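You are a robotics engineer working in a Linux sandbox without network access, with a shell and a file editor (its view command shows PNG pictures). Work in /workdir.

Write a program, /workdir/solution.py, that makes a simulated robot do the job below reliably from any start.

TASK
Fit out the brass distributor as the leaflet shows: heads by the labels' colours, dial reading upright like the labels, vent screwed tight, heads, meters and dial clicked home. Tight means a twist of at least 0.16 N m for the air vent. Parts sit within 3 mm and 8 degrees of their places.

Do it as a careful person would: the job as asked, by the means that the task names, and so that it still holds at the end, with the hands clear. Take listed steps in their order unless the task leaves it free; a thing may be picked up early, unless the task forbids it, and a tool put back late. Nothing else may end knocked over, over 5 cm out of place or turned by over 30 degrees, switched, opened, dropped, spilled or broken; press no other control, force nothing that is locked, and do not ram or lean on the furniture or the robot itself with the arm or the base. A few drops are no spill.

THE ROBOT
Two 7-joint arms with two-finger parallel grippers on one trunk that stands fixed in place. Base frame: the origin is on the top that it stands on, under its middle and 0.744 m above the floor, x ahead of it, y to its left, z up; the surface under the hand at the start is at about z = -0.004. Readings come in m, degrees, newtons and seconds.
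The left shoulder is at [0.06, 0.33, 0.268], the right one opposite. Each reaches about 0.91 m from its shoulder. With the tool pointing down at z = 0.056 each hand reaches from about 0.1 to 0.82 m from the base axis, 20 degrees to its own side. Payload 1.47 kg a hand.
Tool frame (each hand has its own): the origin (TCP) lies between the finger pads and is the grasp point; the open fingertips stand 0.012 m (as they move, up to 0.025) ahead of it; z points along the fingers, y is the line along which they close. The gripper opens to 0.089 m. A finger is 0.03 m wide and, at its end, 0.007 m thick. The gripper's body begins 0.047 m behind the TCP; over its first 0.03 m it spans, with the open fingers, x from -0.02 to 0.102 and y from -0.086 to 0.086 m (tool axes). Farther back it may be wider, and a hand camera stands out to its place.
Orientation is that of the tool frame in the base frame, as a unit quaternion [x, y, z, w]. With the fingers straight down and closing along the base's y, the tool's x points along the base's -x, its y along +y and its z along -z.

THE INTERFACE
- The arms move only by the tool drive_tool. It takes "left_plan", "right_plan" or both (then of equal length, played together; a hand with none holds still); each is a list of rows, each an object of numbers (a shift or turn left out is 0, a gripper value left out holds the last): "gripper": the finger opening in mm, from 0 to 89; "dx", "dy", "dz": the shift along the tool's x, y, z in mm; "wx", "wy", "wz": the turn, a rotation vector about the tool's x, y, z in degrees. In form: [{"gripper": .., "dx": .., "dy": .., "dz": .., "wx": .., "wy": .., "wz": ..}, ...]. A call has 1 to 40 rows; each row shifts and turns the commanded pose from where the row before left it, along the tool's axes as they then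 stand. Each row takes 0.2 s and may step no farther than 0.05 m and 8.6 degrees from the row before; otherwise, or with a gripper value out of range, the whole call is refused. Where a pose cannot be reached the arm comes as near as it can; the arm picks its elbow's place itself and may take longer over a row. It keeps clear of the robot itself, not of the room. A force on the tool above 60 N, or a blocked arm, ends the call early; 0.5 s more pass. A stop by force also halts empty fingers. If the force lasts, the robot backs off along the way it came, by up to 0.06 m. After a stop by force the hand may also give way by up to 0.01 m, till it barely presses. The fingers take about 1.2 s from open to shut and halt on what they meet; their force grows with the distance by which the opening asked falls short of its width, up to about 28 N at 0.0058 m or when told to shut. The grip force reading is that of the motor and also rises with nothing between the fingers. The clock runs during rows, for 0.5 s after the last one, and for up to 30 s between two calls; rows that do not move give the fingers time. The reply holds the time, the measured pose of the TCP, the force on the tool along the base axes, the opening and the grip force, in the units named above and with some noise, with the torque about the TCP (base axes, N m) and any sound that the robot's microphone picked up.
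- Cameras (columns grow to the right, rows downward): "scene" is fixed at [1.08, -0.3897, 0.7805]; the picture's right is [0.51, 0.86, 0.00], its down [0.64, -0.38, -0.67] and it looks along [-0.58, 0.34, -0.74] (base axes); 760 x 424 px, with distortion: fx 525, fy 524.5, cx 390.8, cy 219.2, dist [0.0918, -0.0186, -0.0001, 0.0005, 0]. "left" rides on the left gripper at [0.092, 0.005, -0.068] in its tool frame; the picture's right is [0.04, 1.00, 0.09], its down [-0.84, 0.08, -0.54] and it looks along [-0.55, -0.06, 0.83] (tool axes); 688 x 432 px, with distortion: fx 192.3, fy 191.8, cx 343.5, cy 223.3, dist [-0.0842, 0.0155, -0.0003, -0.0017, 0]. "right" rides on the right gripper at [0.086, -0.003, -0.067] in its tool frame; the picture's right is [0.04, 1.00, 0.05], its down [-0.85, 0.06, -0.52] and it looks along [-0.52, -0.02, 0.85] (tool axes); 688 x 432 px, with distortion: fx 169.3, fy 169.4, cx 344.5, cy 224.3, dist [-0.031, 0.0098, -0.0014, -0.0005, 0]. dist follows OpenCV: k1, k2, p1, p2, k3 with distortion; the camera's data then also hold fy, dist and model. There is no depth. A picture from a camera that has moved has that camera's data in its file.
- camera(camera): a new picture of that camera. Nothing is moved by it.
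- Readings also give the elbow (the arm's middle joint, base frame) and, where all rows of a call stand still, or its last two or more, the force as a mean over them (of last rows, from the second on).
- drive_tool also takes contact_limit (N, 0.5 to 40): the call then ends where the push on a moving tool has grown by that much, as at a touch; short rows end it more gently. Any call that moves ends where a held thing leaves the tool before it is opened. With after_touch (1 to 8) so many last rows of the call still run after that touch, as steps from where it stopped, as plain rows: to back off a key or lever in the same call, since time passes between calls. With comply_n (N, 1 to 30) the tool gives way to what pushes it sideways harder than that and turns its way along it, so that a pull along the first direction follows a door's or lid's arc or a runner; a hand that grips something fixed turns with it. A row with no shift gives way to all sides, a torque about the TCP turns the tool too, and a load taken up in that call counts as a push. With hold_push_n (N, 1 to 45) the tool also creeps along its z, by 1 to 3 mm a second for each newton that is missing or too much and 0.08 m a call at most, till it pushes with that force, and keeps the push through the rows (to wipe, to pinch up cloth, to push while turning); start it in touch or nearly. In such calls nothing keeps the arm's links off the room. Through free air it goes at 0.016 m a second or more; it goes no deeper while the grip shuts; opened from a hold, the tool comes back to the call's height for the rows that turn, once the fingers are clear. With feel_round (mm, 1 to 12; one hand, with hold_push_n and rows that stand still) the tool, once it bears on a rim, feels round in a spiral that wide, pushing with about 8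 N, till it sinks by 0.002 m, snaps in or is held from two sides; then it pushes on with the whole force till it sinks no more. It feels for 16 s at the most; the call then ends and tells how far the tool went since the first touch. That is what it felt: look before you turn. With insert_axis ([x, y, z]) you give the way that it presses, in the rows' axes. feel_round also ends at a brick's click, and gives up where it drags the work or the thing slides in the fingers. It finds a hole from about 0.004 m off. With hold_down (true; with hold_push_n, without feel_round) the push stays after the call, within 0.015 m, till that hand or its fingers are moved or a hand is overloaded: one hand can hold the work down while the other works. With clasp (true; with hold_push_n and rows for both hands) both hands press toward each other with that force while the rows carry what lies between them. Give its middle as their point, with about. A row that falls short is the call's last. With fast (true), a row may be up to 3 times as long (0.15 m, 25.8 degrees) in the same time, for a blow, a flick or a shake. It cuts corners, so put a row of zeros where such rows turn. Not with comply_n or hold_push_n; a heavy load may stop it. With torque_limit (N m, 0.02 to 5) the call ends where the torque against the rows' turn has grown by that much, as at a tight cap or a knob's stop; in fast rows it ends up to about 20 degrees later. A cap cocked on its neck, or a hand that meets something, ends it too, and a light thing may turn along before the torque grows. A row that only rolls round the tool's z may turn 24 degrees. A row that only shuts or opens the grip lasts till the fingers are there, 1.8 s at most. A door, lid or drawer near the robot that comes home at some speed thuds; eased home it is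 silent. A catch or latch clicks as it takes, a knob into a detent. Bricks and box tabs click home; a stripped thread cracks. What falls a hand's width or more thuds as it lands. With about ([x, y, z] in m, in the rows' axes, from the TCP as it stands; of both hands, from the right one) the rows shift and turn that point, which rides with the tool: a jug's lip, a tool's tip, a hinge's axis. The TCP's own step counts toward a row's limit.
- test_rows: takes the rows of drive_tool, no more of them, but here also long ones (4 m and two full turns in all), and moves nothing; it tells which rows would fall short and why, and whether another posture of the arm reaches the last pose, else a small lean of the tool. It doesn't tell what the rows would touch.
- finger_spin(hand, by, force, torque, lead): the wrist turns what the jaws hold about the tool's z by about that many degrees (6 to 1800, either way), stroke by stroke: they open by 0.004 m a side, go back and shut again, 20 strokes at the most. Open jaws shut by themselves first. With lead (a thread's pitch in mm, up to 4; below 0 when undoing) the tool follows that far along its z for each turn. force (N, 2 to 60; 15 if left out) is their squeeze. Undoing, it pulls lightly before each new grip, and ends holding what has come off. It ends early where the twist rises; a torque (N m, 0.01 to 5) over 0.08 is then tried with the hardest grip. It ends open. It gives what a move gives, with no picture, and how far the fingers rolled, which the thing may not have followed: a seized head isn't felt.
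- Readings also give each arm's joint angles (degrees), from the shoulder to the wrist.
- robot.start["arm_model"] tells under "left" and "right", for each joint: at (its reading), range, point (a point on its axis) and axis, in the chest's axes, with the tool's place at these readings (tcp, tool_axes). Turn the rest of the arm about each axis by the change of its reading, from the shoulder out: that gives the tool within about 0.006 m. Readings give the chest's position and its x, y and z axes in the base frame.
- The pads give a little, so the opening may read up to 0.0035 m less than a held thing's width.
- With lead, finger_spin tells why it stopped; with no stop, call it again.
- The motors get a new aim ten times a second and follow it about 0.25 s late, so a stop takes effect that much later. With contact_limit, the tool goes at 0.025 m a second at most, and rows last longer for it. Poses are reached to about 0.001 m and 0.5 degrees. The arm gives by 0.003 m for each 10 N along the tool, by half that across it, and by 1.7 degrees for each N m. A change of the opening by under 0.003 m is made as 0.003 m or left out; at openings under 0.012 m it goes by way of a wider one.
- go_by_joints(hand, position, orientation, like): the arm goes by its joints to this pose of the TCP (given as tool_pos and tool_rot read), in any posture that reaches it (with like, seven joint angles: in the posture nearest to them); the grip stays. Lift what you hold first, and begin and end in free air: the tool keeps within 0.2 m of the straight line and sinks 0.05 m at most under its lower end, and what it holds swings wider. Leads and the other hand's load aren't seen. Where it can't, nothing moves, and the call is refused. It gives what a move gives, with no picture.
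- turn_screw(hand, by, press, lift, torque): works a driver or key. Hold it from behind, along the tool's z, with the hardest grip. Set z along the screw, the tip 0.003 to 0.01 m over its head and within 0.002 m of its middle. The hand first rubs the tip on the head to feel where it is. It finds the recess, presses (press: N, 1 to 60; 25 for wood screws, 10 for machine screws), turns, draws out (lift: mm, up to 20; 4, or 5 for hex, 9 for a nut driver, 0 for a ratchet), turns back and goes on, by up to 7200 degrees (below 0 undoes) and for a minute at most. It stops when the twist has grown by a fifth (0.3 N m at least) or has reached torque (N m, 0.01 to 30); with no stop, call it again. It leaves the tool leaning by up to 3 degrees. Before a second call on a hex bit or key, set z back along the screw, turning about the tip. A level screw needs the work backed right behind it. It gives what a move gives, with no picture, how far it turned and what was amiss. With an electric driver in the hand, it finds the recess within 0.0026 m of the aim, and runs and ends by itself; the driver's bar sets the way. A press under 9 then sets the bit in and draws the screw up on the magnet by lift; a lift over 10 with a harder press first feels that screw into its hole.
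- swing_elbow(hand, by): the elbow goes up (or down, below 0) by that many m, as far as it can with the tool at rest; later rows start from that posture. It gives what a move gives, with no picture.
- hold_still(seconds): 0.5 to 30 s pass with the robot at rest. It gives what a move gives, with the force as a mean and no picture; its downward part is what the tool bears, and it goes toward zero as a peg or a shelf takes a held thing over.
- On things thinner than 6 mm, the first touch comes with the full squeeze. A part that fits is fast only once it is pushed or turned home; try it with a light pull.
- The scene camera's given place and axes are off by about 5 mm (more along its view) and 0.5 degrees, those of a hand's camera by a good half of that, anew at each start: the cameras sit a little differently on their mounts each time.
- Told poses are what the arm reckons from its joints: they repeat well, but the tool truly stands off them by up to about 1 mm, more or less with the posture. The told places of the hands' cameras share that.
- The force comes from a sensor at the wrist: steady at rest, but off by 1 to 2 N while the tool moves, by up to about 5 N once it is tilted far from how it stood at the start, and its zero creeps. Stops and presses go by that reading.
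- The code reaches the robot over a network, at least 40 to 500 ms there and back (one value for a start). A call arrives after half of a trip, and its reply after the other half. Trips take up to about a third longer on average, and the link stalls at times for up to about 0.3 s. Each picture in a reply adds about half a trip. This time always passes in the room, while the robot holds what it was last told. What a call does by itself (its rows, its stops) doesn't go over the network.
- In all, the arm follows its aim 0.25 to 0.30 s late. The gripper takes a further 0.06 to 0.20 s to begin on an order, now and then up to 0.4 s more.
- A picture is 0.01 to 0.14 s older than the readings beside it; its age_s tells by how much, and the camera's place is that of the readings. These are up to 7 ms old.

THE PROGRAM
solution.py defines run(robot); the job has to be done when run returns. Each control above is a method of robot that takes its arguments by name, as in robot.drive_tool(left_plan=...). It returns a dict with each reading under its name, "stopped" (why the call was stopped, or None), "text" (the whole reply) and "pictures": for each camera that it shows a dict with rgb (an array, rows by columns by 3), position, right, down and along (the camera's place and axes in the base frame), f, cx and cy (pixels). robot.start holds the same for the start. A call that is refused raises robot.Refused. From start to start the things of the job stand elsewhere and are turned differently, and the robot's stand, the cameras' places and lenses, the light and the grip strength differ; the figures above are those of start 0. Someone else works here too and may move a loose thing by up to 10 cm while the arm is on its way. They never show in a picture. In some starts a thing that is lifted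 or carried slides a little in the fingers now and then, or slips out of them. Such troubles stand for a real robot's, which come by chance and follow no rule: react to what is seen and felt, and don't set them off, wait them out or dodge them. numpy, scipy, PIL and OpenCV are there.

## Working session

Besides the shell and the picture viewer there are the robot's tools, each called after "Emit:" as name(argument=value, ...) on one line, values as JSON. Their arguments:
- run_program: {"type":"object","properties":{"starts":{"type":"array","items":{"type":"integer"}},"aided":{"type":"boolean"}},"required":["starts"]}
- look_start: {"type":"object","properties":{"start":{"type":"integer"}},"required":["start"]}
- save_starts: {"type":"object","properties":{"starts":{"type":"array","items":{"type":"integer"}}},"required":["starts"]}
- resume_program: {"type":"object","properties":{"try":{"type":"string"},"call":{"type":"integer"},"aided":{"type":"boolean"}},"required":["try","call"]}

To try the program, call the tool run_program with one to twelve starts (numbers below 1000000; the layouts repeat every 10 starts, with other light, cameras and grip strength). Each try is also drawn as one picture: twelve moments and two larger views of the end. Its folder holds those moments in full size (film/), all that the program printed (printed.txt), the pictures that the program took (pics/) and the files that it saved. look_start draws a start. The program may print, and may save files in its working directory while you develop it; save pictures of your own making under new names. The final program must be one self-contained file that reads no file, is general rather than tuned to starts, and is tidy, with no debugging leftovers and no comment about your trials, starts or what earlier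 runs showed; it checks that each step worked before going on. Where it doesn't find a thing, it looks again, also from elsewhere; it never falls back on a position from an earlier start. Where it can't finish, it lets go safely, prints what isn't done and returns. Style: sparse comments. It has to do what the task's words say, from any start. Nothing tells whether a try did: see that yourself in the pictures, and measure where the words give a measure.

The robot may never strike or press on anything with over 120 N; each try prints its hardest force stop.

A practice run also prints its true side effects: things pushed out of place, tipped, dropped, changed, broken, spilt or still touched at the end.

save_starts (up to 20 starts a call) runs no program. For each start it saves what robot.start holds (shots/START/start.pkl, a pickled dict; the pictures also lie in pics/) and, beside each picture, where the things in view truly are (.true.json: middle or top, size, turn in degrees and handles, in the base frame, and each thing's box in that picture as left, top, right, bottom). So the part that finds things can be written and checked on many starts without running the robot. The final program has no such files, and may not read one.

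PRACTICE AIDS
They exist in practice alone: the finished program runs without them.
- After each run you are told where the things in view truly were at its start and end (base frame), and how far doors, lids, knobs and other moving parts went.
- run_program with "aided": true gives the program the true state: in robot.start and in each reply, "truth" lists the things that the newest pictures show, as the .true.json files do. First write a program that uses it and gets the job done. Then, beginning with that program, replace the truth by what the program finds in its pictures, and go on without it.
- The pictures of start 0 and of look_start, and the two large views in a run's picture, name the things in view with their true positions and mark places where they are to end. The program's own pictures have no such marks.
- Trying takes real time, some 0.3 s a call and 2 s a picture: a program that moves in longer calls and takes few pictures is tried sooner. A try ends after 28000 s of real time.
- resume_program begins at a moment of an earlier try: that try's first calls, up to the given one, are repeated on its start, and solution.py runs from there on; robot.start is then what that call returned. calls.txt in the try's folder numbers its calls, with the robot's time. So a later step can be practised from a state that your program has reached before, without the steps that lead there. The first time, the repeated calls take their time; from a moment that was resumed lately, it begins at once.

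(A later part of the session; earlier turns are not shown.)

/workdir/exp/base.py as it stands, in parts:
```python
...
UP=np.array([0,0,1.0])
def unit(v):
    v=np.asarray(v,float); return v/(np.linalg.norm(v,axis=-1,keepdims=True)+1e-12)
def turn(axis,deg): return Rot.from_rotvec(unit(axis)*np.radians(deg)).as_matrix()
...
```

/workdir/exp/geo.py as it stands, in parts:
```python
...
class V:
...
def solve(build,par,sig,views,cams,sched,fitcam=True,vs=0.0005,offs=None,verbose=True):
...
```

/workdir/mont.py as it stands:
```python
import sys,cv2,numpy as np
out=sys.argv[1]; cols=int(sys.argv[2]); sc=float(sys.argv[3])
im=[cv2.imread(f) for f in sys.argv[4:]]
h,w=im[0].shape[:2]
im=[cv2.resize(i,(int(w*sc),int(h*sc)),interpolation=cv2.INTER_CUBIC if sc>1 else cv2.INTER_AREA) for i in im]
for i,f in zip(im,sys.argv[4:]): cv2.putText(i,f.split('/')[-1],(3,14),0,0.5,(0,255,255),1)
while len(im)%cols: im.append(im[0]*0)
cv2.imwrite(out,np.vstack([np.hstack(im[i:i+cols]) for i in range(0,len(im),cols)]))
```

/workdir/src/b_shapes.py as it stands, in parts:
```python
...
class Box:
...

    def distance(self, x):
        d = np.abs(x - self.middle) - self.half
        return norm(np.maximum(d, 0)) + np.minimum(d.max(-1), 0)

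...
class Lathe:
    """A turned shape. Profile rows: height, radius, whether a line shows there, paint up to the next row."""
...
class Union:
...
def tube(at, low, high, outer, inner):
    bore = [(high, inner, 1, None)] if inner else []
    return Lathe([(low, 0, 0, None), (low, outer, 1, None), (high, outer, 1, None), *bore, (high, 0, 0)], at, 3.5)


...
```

View /workdir/v/a.png

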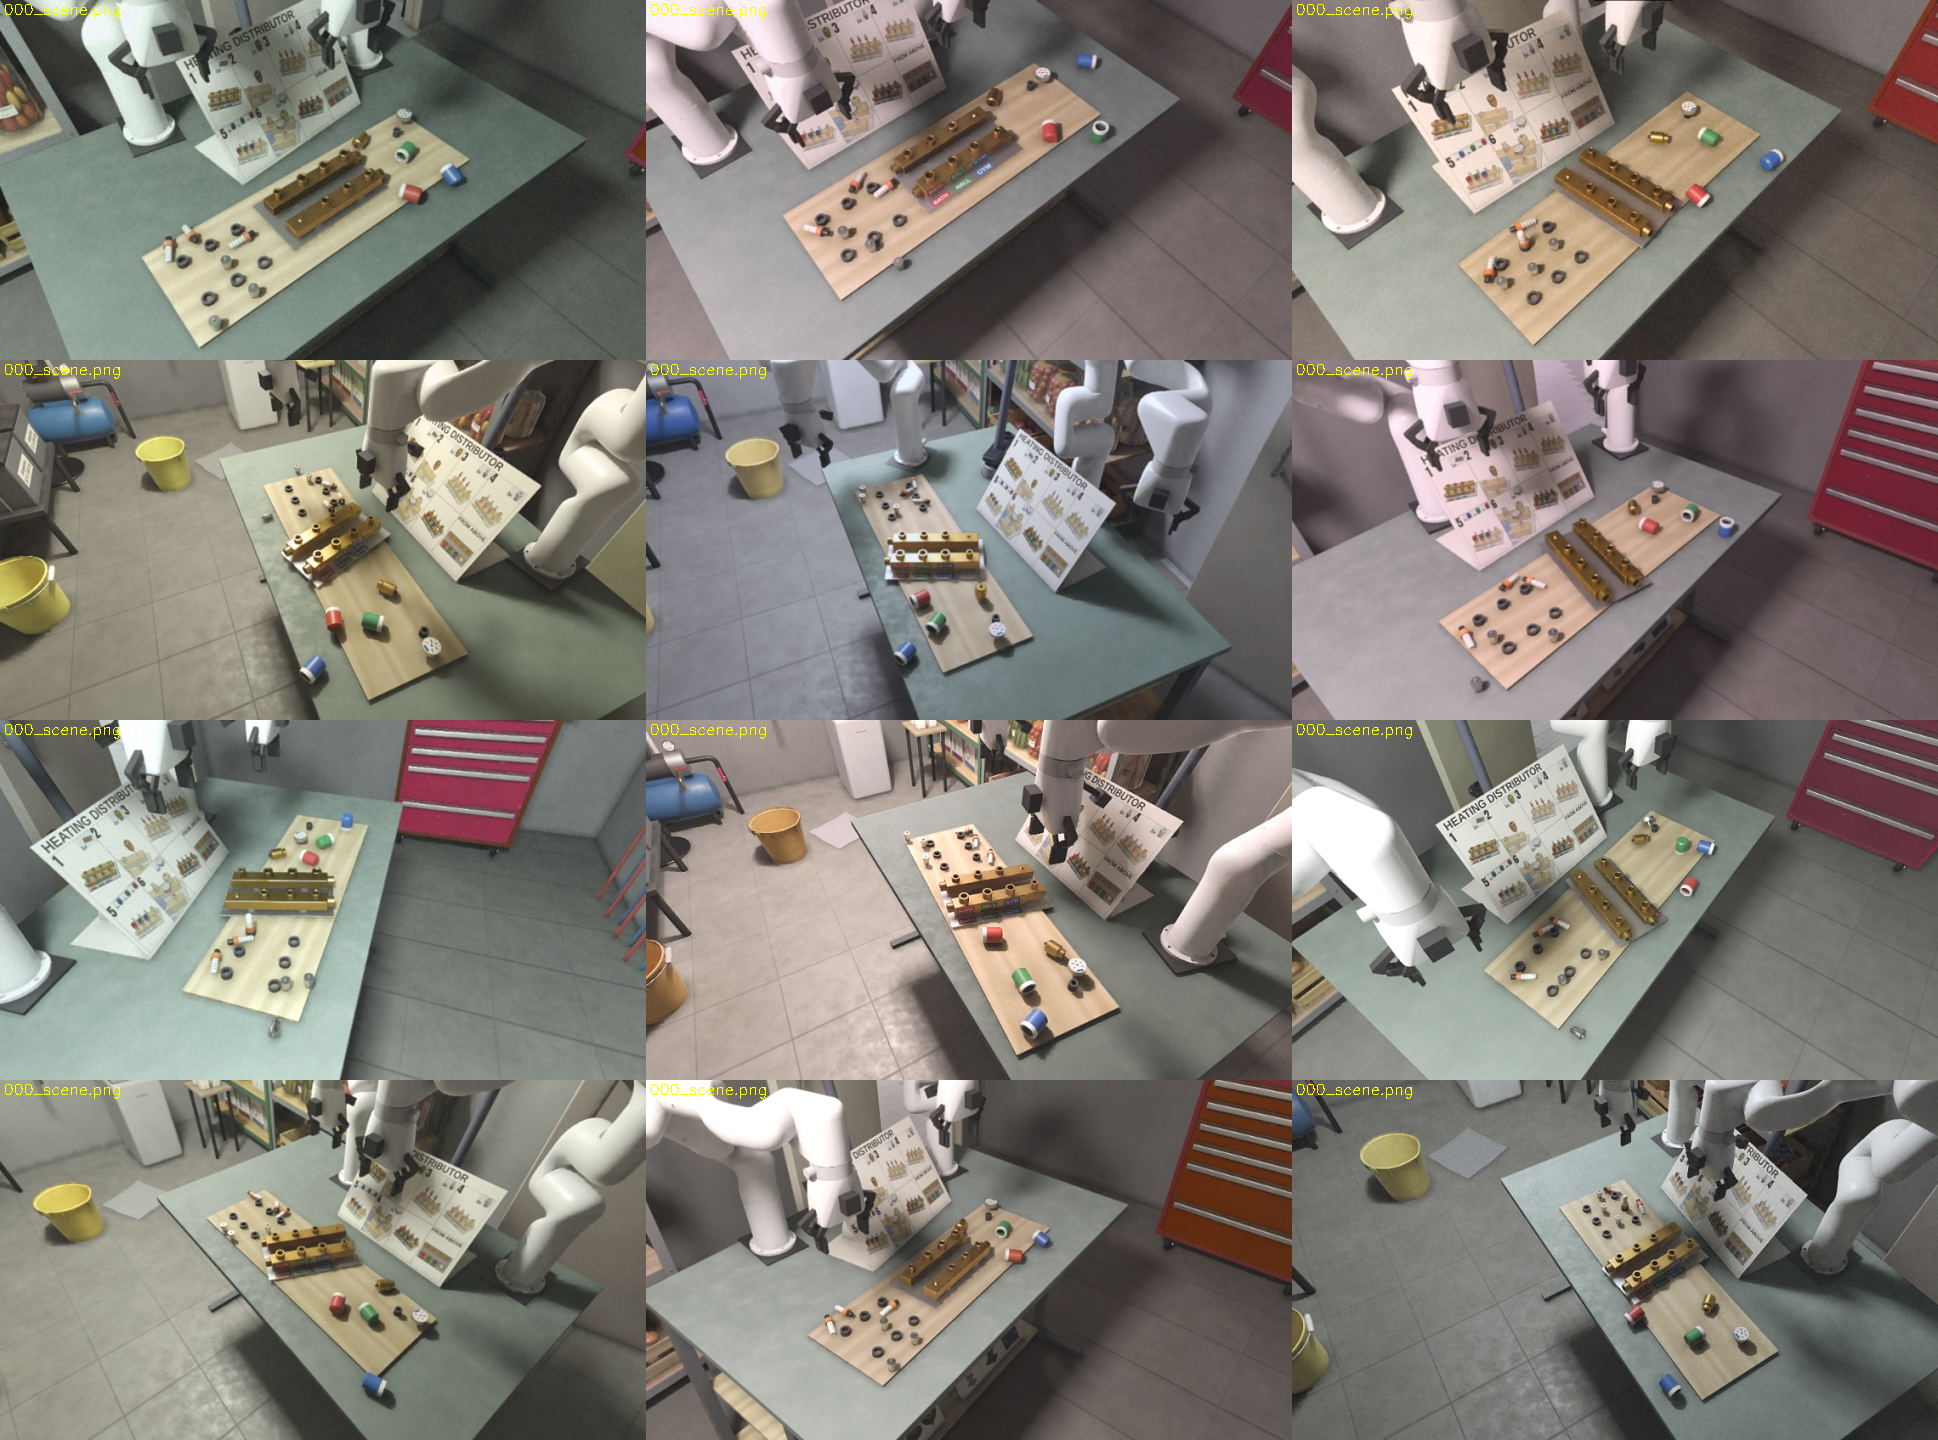

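View /workdir/v/b.png

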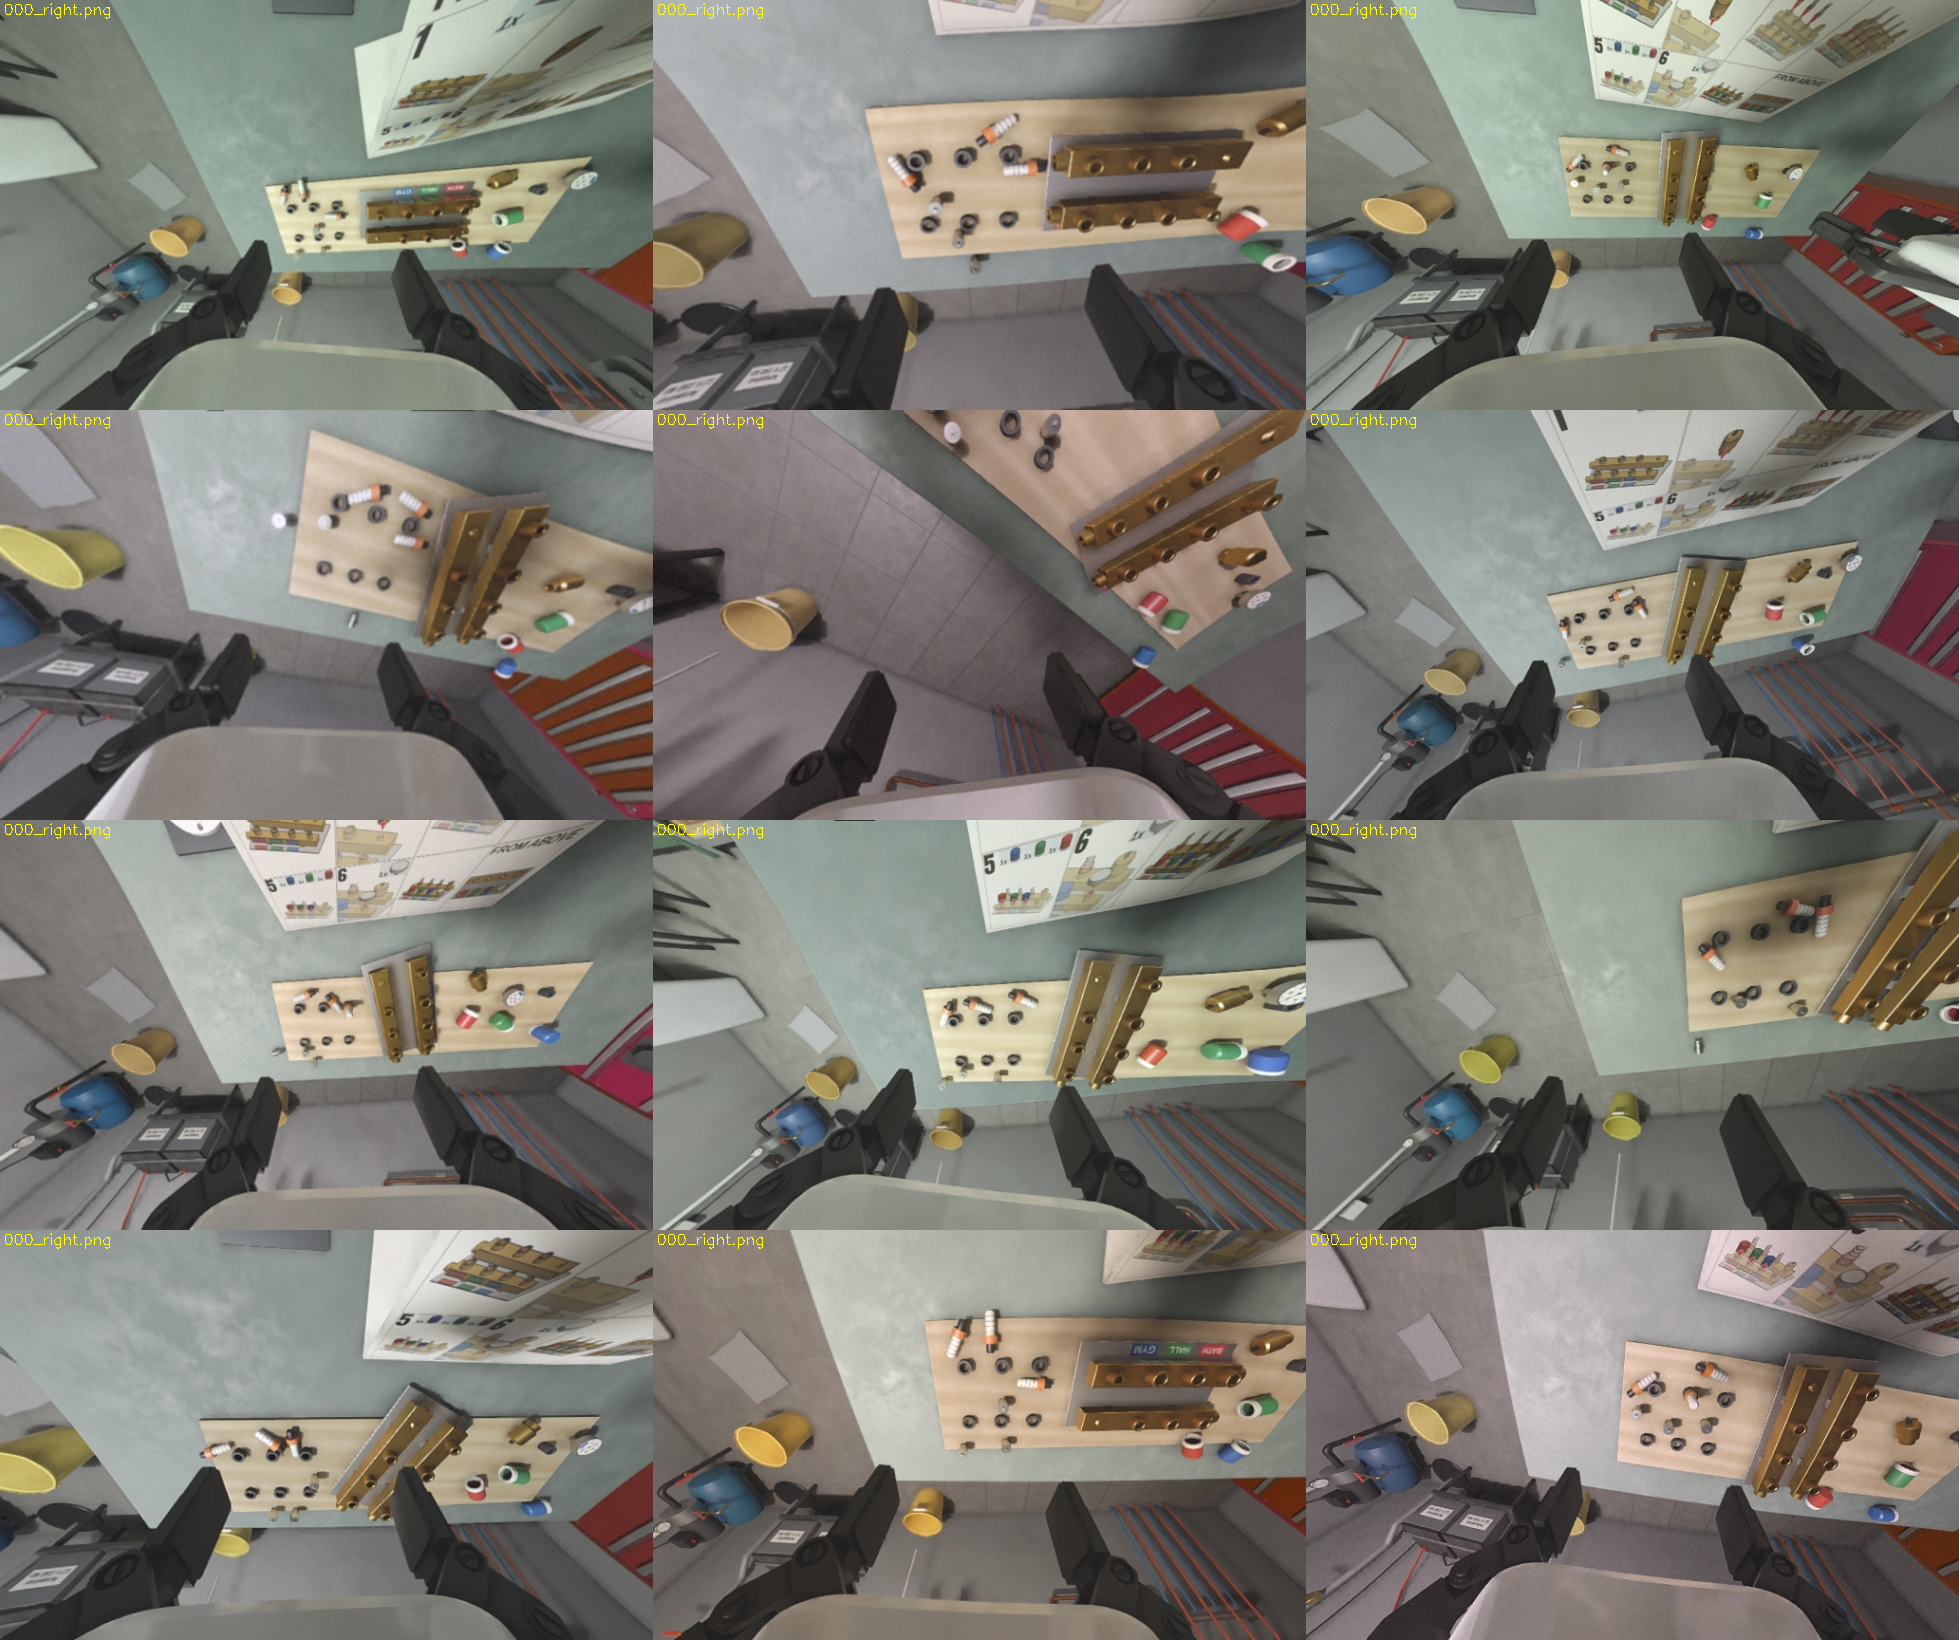

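```bash
cd /workdir && ls runs/003_start0/pics | grep png | tr '\n' ' ' && python3 mont.py v/a.png 3 0.95 $(ls runs/003_start0/pics/*.png | sed -n '4,6p;9,10p;18,24p')
```

```text
000_left.png 000_right.png 000_scene.png 006_left.png 010_left.png 013_left.png 017_left.png 020_left.png 024_left.png 027_left.png 031_left.png 035_left.png 038_left.png 042_left.png 045_left.png 049_left.png 052_left.png 056_left.png 061_left.png 066_left.png 071_left.png 077_right.png 082_right.png 087_right.png 092_right.png 097_right.png 102_right.png 105_right.png 109_right.png 111_scene.png 
```

View /workdir/v/a.png

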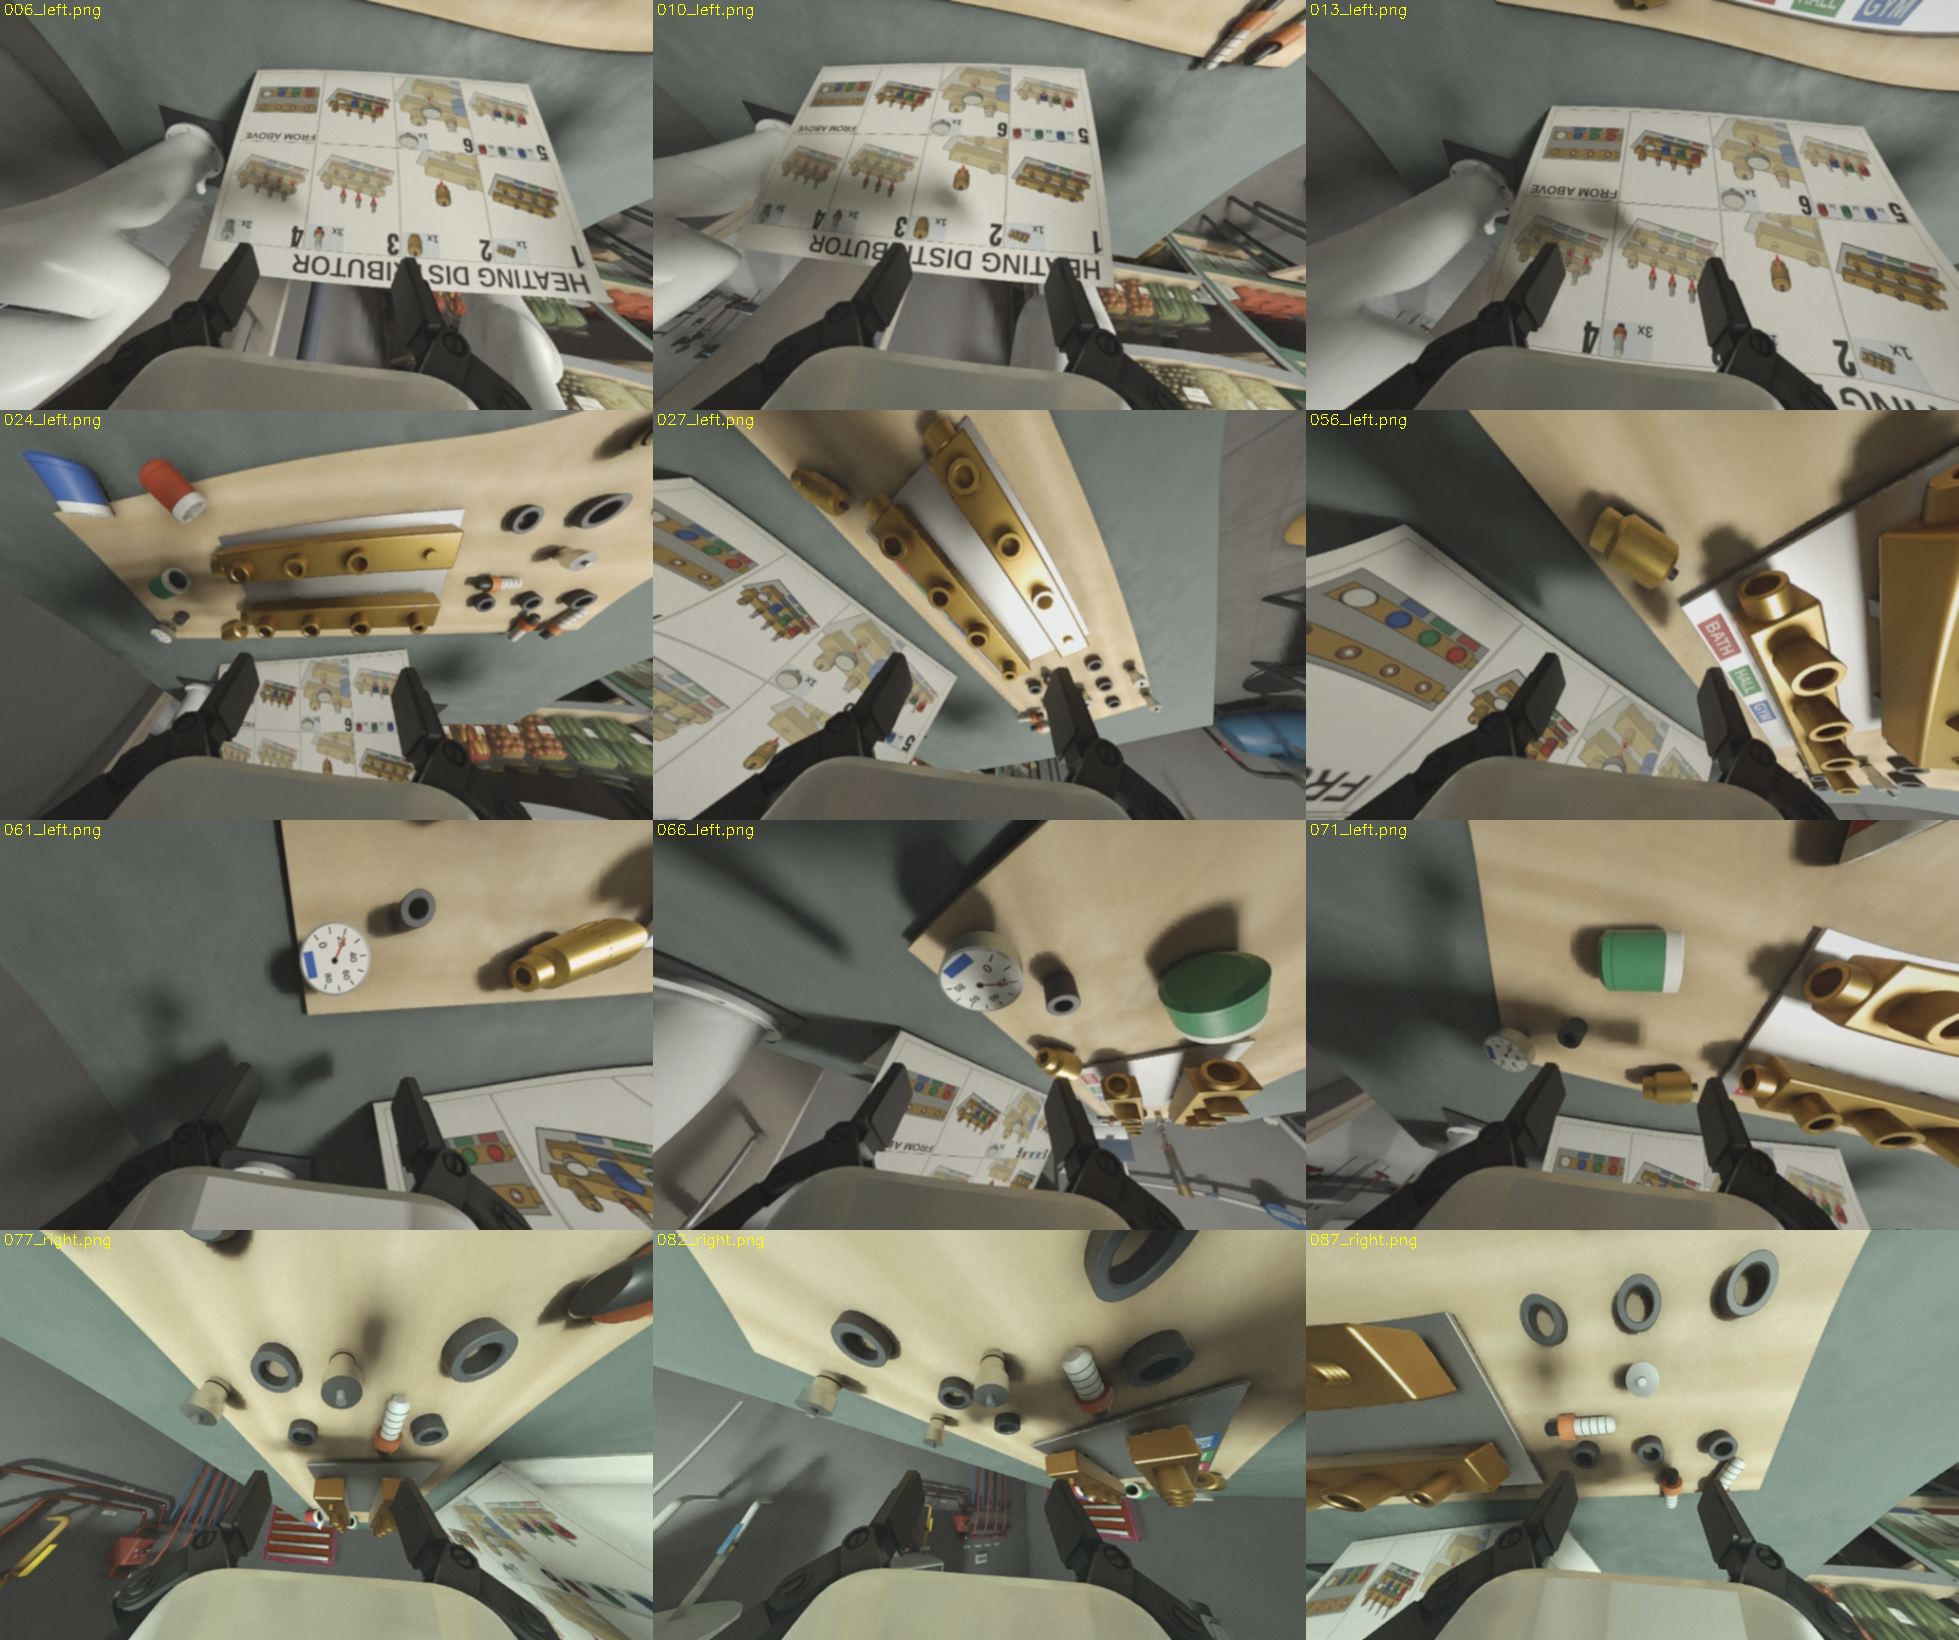

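```bash
cd /workdir && export OMP_NUM_THREADS=1 OPENBLAS_NUM_THREADS=1 && cat > exp/geo4.py <<'E'
exec(open('/workdir/exp/geo.py').read().split("if __name__")[0])
P=pickle.load(open('/workdir/runs/003_start0/pics.pkl','rb'))
def ray(v,u):
    p=v.pic; K=np.array([[p['f'],0,p['cx']],[0,p['fy'],p['cy']],[0,0,1]]); n=cv2.undistortPointsIter(np.array([[u]],float),K,p['dist'],None,None,(3,100,1e-6))[0,0]; return v.A@[*n,1],n
def tri(obs):
    A=np.zeros((3,3));b=np.zeros(3)
    for v,u in obs:
        d=unit(ray(v,np.array(u)/0.95)[0]); M=np.eye(3)-np.outer(d,d); A+=M;b+=M@v.eye
    return np.linalg.solve(A,b)
vs=[V(p) for p in P]
L=lambda x: np.round((x-[0.214,-0.027,-0.004])@turn(UP,106)*1000)
print(L(tri([(vs[0],(258,70)),(vs[1],(823-653,66)),(vs[2],(1552-1306,106))])))
print(L(tri([(vs[0],(528,84)),(vs[1],(1084-653,68)),(vs[2],(1864-1306,127))])))
print(L(tri([(vs[0],(200,267)),(vs[1],(736-653,245))])))
print(L(tri([(vs[0],(608,294)),(vs[1],(1115-653,288))])))
for u in ((1850-1306,92),(1790-1306,75),(540,35),(590,48)):
    n=ray(vs[2],np.array(u)/0.95)[1]; print(n, n*192.3)
s=vs[-1]
for u in ((223,171),(285,216)):
    d=ray(s,u)[0]; print(L(s.eye+d*(-0.002-s.eye[2])/d[2]))
p=P[2]; K=np.array([[p['f'],0,p['cx']],[0,p['fy'],p['cy']],[0,0,1]]); K2=K.copy(); K2[:2,2]=(500,330)
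ims=[]
for i in (2,4,14,5):
    m=cv2.initUndistortRectifyMap(K,p['dist'],None,K2,(1000,660),cv2.CV_32FC1); im=cv2.remap(P[i]['rgb'][...,::-1],*m,1); cv2.rectangle(im,(500-344,330-216),(500+344,330+216),(0,255,0)); ims.append(im)
cv2.imwrite('v/a.png',np.vstack([np.hstack(ims[:2]),np.hstack(ims[2:])]))
import glob
for f in sorted(glob.glob('shots/*/start.pkl')):
    d=pickle.load(open(f,'rb'))
    print(f.split('/')[1],[(k[0],p['rgb'].shape[:2],p.get('model'),round(p['f']),np.round(p['dist'][:2],2).tolist()) for k,p in d['pictures'].items()])
E
python3 exp/geo4.py
```

```text
[211. -95.   7.]
[-207.  -99.   11.]
[212.  56. 265.]
[-208.   46.  266.]
[ 1.35377313 -0.74574028] [ 260.3305733  -143.40585577]
[ 0.96038228 -0.83425331] [ 184.68151335 -160.42691056]
[ 1.33054874 -1.10010753] [ 255.86452257 -211.5506772 ]
[ 1.62135823 -1.00636635] [ 311.78718747 -193.52424994]
[-216.  118.    2.]
[-210.  -83.    2.]
0 [('s', (424, 760), 'radial', 525, [0.09, -0.02]), ('r', (432, 688), 'radial', 169, [-0.03, 0.01]), ('l', (432, 688), 'radial', 192, [-0.08, 0.02])]
1 [('s', (424, 760), 'radial', 543, [0.03, -0.01]), ('r', (432, 688), 'radial', 242, [-0.09, 0.04]), ('l', (432, 688), 'radial', 227, [-0.09, 0.03])]
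10 [('s', (424, 760), 'radial', 586, [0.08, -0.04]), ('r', (432, 688), 'radial', 206, [-0.05, 0.0]), ('l', (432, 688), 'radial', 179, [-0.05, 0.01])]
12 [('s', (424, 760), 'radial', 563, [0.08, -0.02]), ('r', (432, 688), 'radial', 207, [-0.08, 0.01]), ('l', (432, 688), 'radial', 202, [-0.08, 0.02])]
13 [('s', (424, 760), 'radial', 412, [0.03, -0.02]), ('r', (432, 688), 'radial', 171, [-0.01, 0.01]), ('l', (432, 688), 'radial', 193, [-0.05, 0.01])]
14 [('s', (424, 760), 'radial', 412, [0.06, -0.02]), ('r', (432, 688), 'radial', 206, [-0.02, 0.02]), ('l', (432, 688), 'radial', 196, [-0.05, 0.02])]
15 [('s', (424, 760), 'radial', 420, [0.08, -0.03]), ('r', (432, 688), 'radial', 200, [-0.05, 0.02]), ('l', (432, 688), 'radial', 203, [-0.08, 0.02])]
16 [('s', (424, 760), 'radial', 405, [0.07, -0.0]), ('r', (432, 688), 'radial', 187, [-0.04, 0.0]), ('l', (432, 688), 'radial', 187, [-0.02, 0.01])]
17 [('s', (424, 760), 'radial', 430, [0.06, -0.03]), ('r', (432, 688), 'radial', 187, [-0.02, 0.01]), ('l', (432, 688), 'radial', 186, [-0.08, 0.02])]
18 [('s', (424, 760), 'radial', 468, [0.05, -0.01]), ('r', (432, 688), 'radial', 194, [-0.03, 0.02]), ('l', (432, 688), 'radial', 168, [-0.07, 0.01])]
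19 [('s', (424, 760), 'radial', 570, [0.07, -0.02]), ('r', (432, 688), 'radial', 194, [-0.05, 0.01]), ('l', (432, 688), 'radial', 220, [-0.05, 0.03])]
2 [('s', (424, 760), 'radial', 527, [0.08, -0.03]), ('r', (432, 688), 'radial', 166, [-0.02, 0.01]), ('l', (432, 688), 'radial', 230, [-0.02, -0.0])]
3 [('s', (424, 760), 'radial', 416, [0.07, -0.02]), ('r', (432, 688), 'radial', 179, [-0.04, 0.01]), ('l', (432, 688), 'radial', 257, [-0.07, 0.0])]
4 [('s', (424, 760), 'radial', 569, [0.06, -0.0]), ('r', (432, 688), 'radial', 208, [-0.08, 0.02]), ('l', (432, 688), 'radial', 191, [-0.05, 0.01])]
5 [('s', (424, 760), 'radial', 504, [0.03, -0.02]), ('r', (432, 688), 'radial', 188, [-0.05, 0.0]), ('l', (432, 688), 'radial', 216, [-0.06, 0.03])]
6 [('s', (424, 760), 'radial', 455, [0.1, -0.02]), ('r', (432, 688), 'radial', 191, [-0.05, 0.02]), ('l', (432, 688), 'radial', 206, [-0.06, 0.02])]
7 [('s', (424, 760), 'radial', 423, [0.04, -0.01]), ('r', (432, 688), 'radial', 185, [-0.07, 0.02]), ('l', (432, 688), 'radial', 224, [-0.07, 0.03])]
8 [('s', (424, 760), 'radial', 457, [0.04, -0.01]), ('r', (432, 688), 'radial', 196, [-0.04, 0.0]), ('l', (432, 688), 'radial', 196, [-0.02, 0.02])]
9 [('s', (424, 760), 'radial', 403, [0.1, -0.03]), ('r', (432, 688), 'radial', 222, [-0.06, 0.03]), ('l', (432, 688), 'radial', 232, [-0.03, 0.03])]
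```

View /workdir/v/a.png

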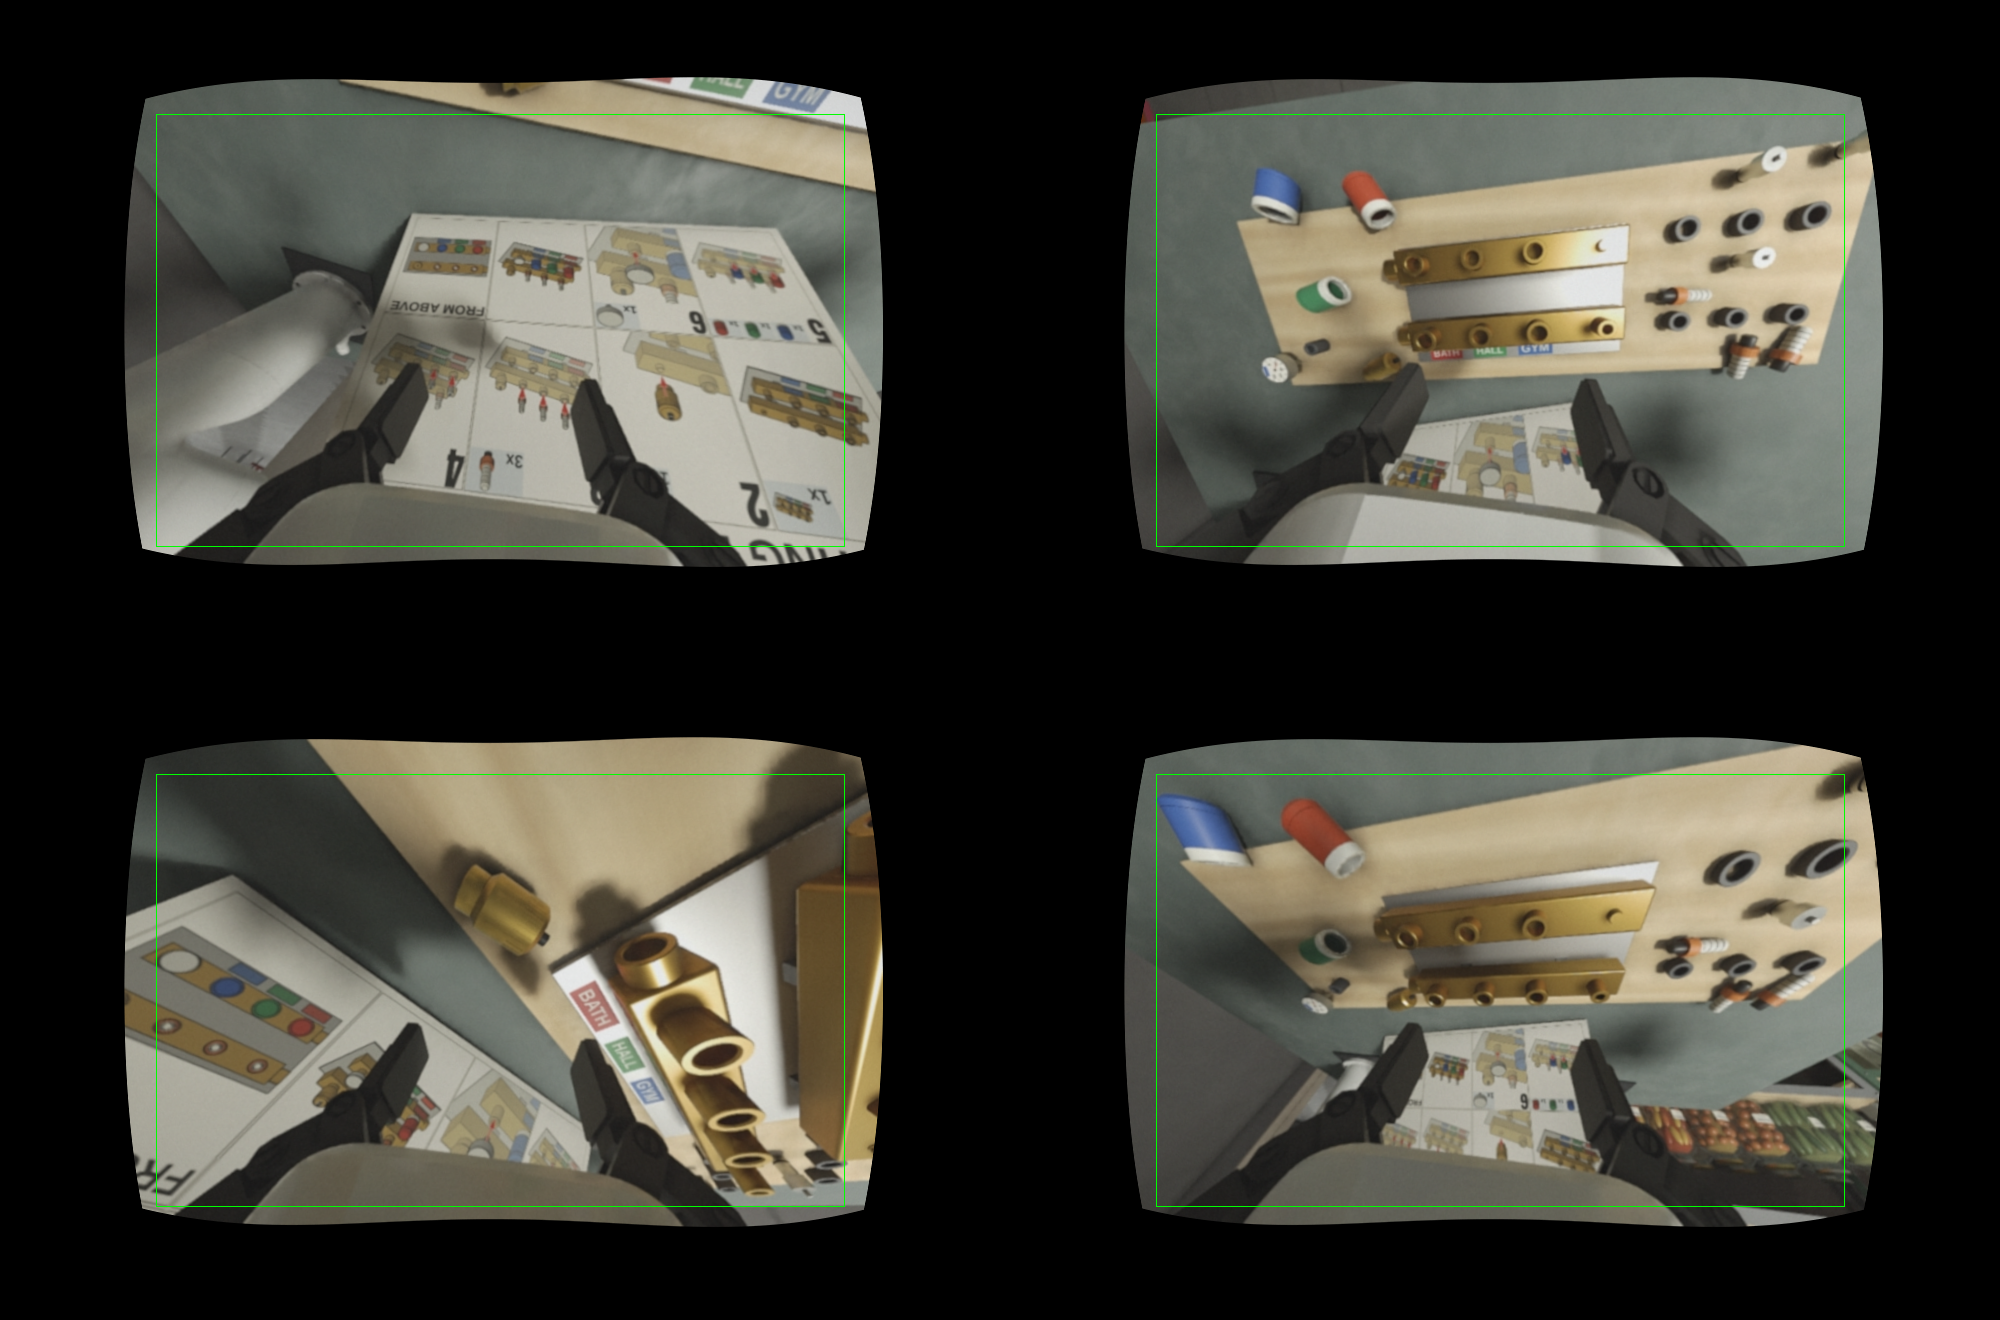

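```bash
cd /workdir && cat > src/c_things.py <<'E'
# ---------------------------------------------------------------- the things of the job (in mm)

class Kind:
    """A sort of part. held: the stretch of its axis to grip; depth: how far it goes into or over its seat."""

    def __init__(self, name, profile, held, depth, balance):
        self.name, self.shape, self.held, self.depth, self.balance = name, Lathe(profile), held, depth, balance
        self.width = 2 * self.shape.radius_at(np.mean(held))


VENT = Kind("air vent", [
    (0, 0, 0, None), (0, 5.6, 1, "brass"), (0, 11, 1, "brass"), (8.7, 11, 0, "brass"), (12.8, 15, 1, "brass"),
    (41, 15, 1, "brass"), (44.2, 12, 0, "brass"), (44.2, 3.5, 1, "black"), (51, 3.5, 0, "black"), (51, 0, 0)],
    held=(13, 41), depth=3.2, balance=25)
METER = Kind("flow meter", [
    (0, 0, 0, "black"), (0, 6, 0, "black"), (12.9, 6, 1, "orange"), (12.9, 10.35, 0, "orange"),
    (24, 10.35, 0, "orange"), (24, 7, 1, "white"), (54, 7, 0, "white"), (57, 4.7, 0, "white"), (57, 0, 0)],
    held=(25, 54), depth=12.9, balance=26)
INSERT = Kind("valve insert", [
    (0, 0, 0, "steel"), (0, 7.1, 1, None), (5, 7.1, 1, "black"), (7, 7.1, 1, None), (18, 7.1, 0, None),
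    (18, 9.85, 1, None), (30, 9.85, 1, "steel"), (30, 2.2, 0, None), (36, 2.2, 0, None), (36, 0, 0)],
    held=(18, 30), depth=18.3, balance=18.5)
HEADS = {colour: Kind(colour + " valve head", [
    (0, 0, 0, None), (0, 12.8, 1, "white"), (0, 17.9, 0, "white"), (9.3, 17.9, 1, colour),
    (42.6, 17.9, 0, colour), (46, 15, 0, colour), (46, 0, 0)],
    held=(2, 42), depth=18.5, balance=25) for colour in COLOURS}
DIAL = Kind("temperature dial", [
    (0, 0, 0, None), (0, 4, 0, None), (20, 4, 0, None), (20, 19.5, 1, None), (32, 19.5, 1, "white"), (32, 0, 0)],
    held=(20, 32), depth=20, balance=25)
KINDS = (*HEADS.values(), METER, VENT, DIAL, INSERT)

COLUMNS, LAST_COLUMN, FRONT, BACK = (-93.7, -32.6, 28.5), 93.8, -31.3, 48.5
PLATE_TOP, BAR_TOP = 6.3, 42.8
VALVE_SEATS = [(x, FRONT, 61.3) for x in COLUMNS]
METER_SEATS = [(x, BACK, 57) for x in COLUMNS]
DIAL_SEAT, VENT_SEAT = (LAST_COLUMN, FRONT, 63.5), (LAST_COLUMN, BACK, 51)
DISTRIBUTOR = Union(
    Box((-136, 136), (-76, 76), (3, PLATE_TOP)),
    *[Box((-120.3, 120.3), (y - 18.1, y + 18.1), (17.7, BAR_TOP)) for y in (FRONT, BACK)],
    *[Box((-137, -120), (y - 10, y + 10), (20, 41), spacing=99) for y in (FRONT, BACK)],
    *[Box((x - 22.3, x + 22.3), (-73.6, -54.8), (PLATE_TOP, PLATE_TOP)) for x in COLUMNS],
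    *[tube(seat[:2], BAR_TOP, seat[2], 12.4, 7.85) for seat in VALVE_SEATS],
    *[tube(seat[:2], BAR_TOP, seat[2], 11, 7) for seat in METER_SEATS],
    tube(DIAL_SEAT[:2], BAR_TOP, DIAL_SEAT[2], 9, 4.8),
    tube(VENT_SEAT[:2], BAR_TOP, VENT_SEAT[2], 4.4, 0))

BOARD_HALF, BOARD_THICK = np.array([365.0, 120.0]), 8.5
HOLDERS = [*[((-311 + 61.5 * i, -51.7), 11, 12.6, 8.2) for i in range(3)],
           *[((-311 + 61.5 * i, 51), 13, 11.5, 7.5) for i in range(3)],
           ((290, 56), 20.5, 9.6, 5.3)]
BOARD = Union(Box((-365, 365), (-120, 120), (-BOARD_THICK, 0), spacing=14),
              *[tube(at, 0, height, outer, inner) for at, height, outer, inner in HOLDERS])

LEAFLET = Box((-210, 210), (0, 297), (-1, 0), spacing=14)
LEAFLET_STAND = Box((-212, 212), (-6, 300), (-60, 2))
LEAFLET_LEAN = turn(EX, 60)
E
python3 - <<'E'
s=open('/workdir/src/b_shapes.py').read()
s=s.replace('''    def distance(self, x):
        x = x - self.offset
''','''    def radius_at(self, z):
        return np.interp(z, self.z[1:-1], self.r[1:-1])

    def distance(self, x):
        x = x - self.offset
''')
open('/workdir/src/b_shapes.py','w').write(s)
E
python3 mont.py v/a.png 3 0.95 $(ls runs/005_start6/pics/*.png | sed -n '4,30p' | head -9); ls runs/005_start6/pics/*.png runs/005_start4/pics/*.png runs/004_start0/pics/*.png| xargs -n1 basename | tr '\n' ' '
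```

```text
000_left.png 000_right.png 000_scene.png 006_right.png 008_right.png 010_right.png 013_right.png 017_right.png 055_right.png 059_right.png 062_right.png 066_right.png 083_right.png 092_right.png 095_right.png 099_right.png 102_right.png 105_right.png 121_right.png 129_right.png 132_right.png 138_right.png 146_right.png 149_right.png 155_right.png 157_scene.png 000_left.png 000_right.png 000_scene.png 011_scene.png 014_left.png 019_left.png 022_left.png 025_left.png 028_left.png 032_left.png 034_left.png 036_left.png 039_left.png 042_left.png 044_scene.png 000_left.png 000_right.png 000_scene.png 011_scene.png 014_right.png 019_right.png 022_right.png 038_right.png 047_scene.png 050_right.png 054_right.png 058_right.png 069_right.png 079_scene.png 082_left.png 087_left.png 090_left.png 105_left.png 113_scene.png 116_left.png 120_left.png 123_left.png 137_left.png 140_scene.png 
```

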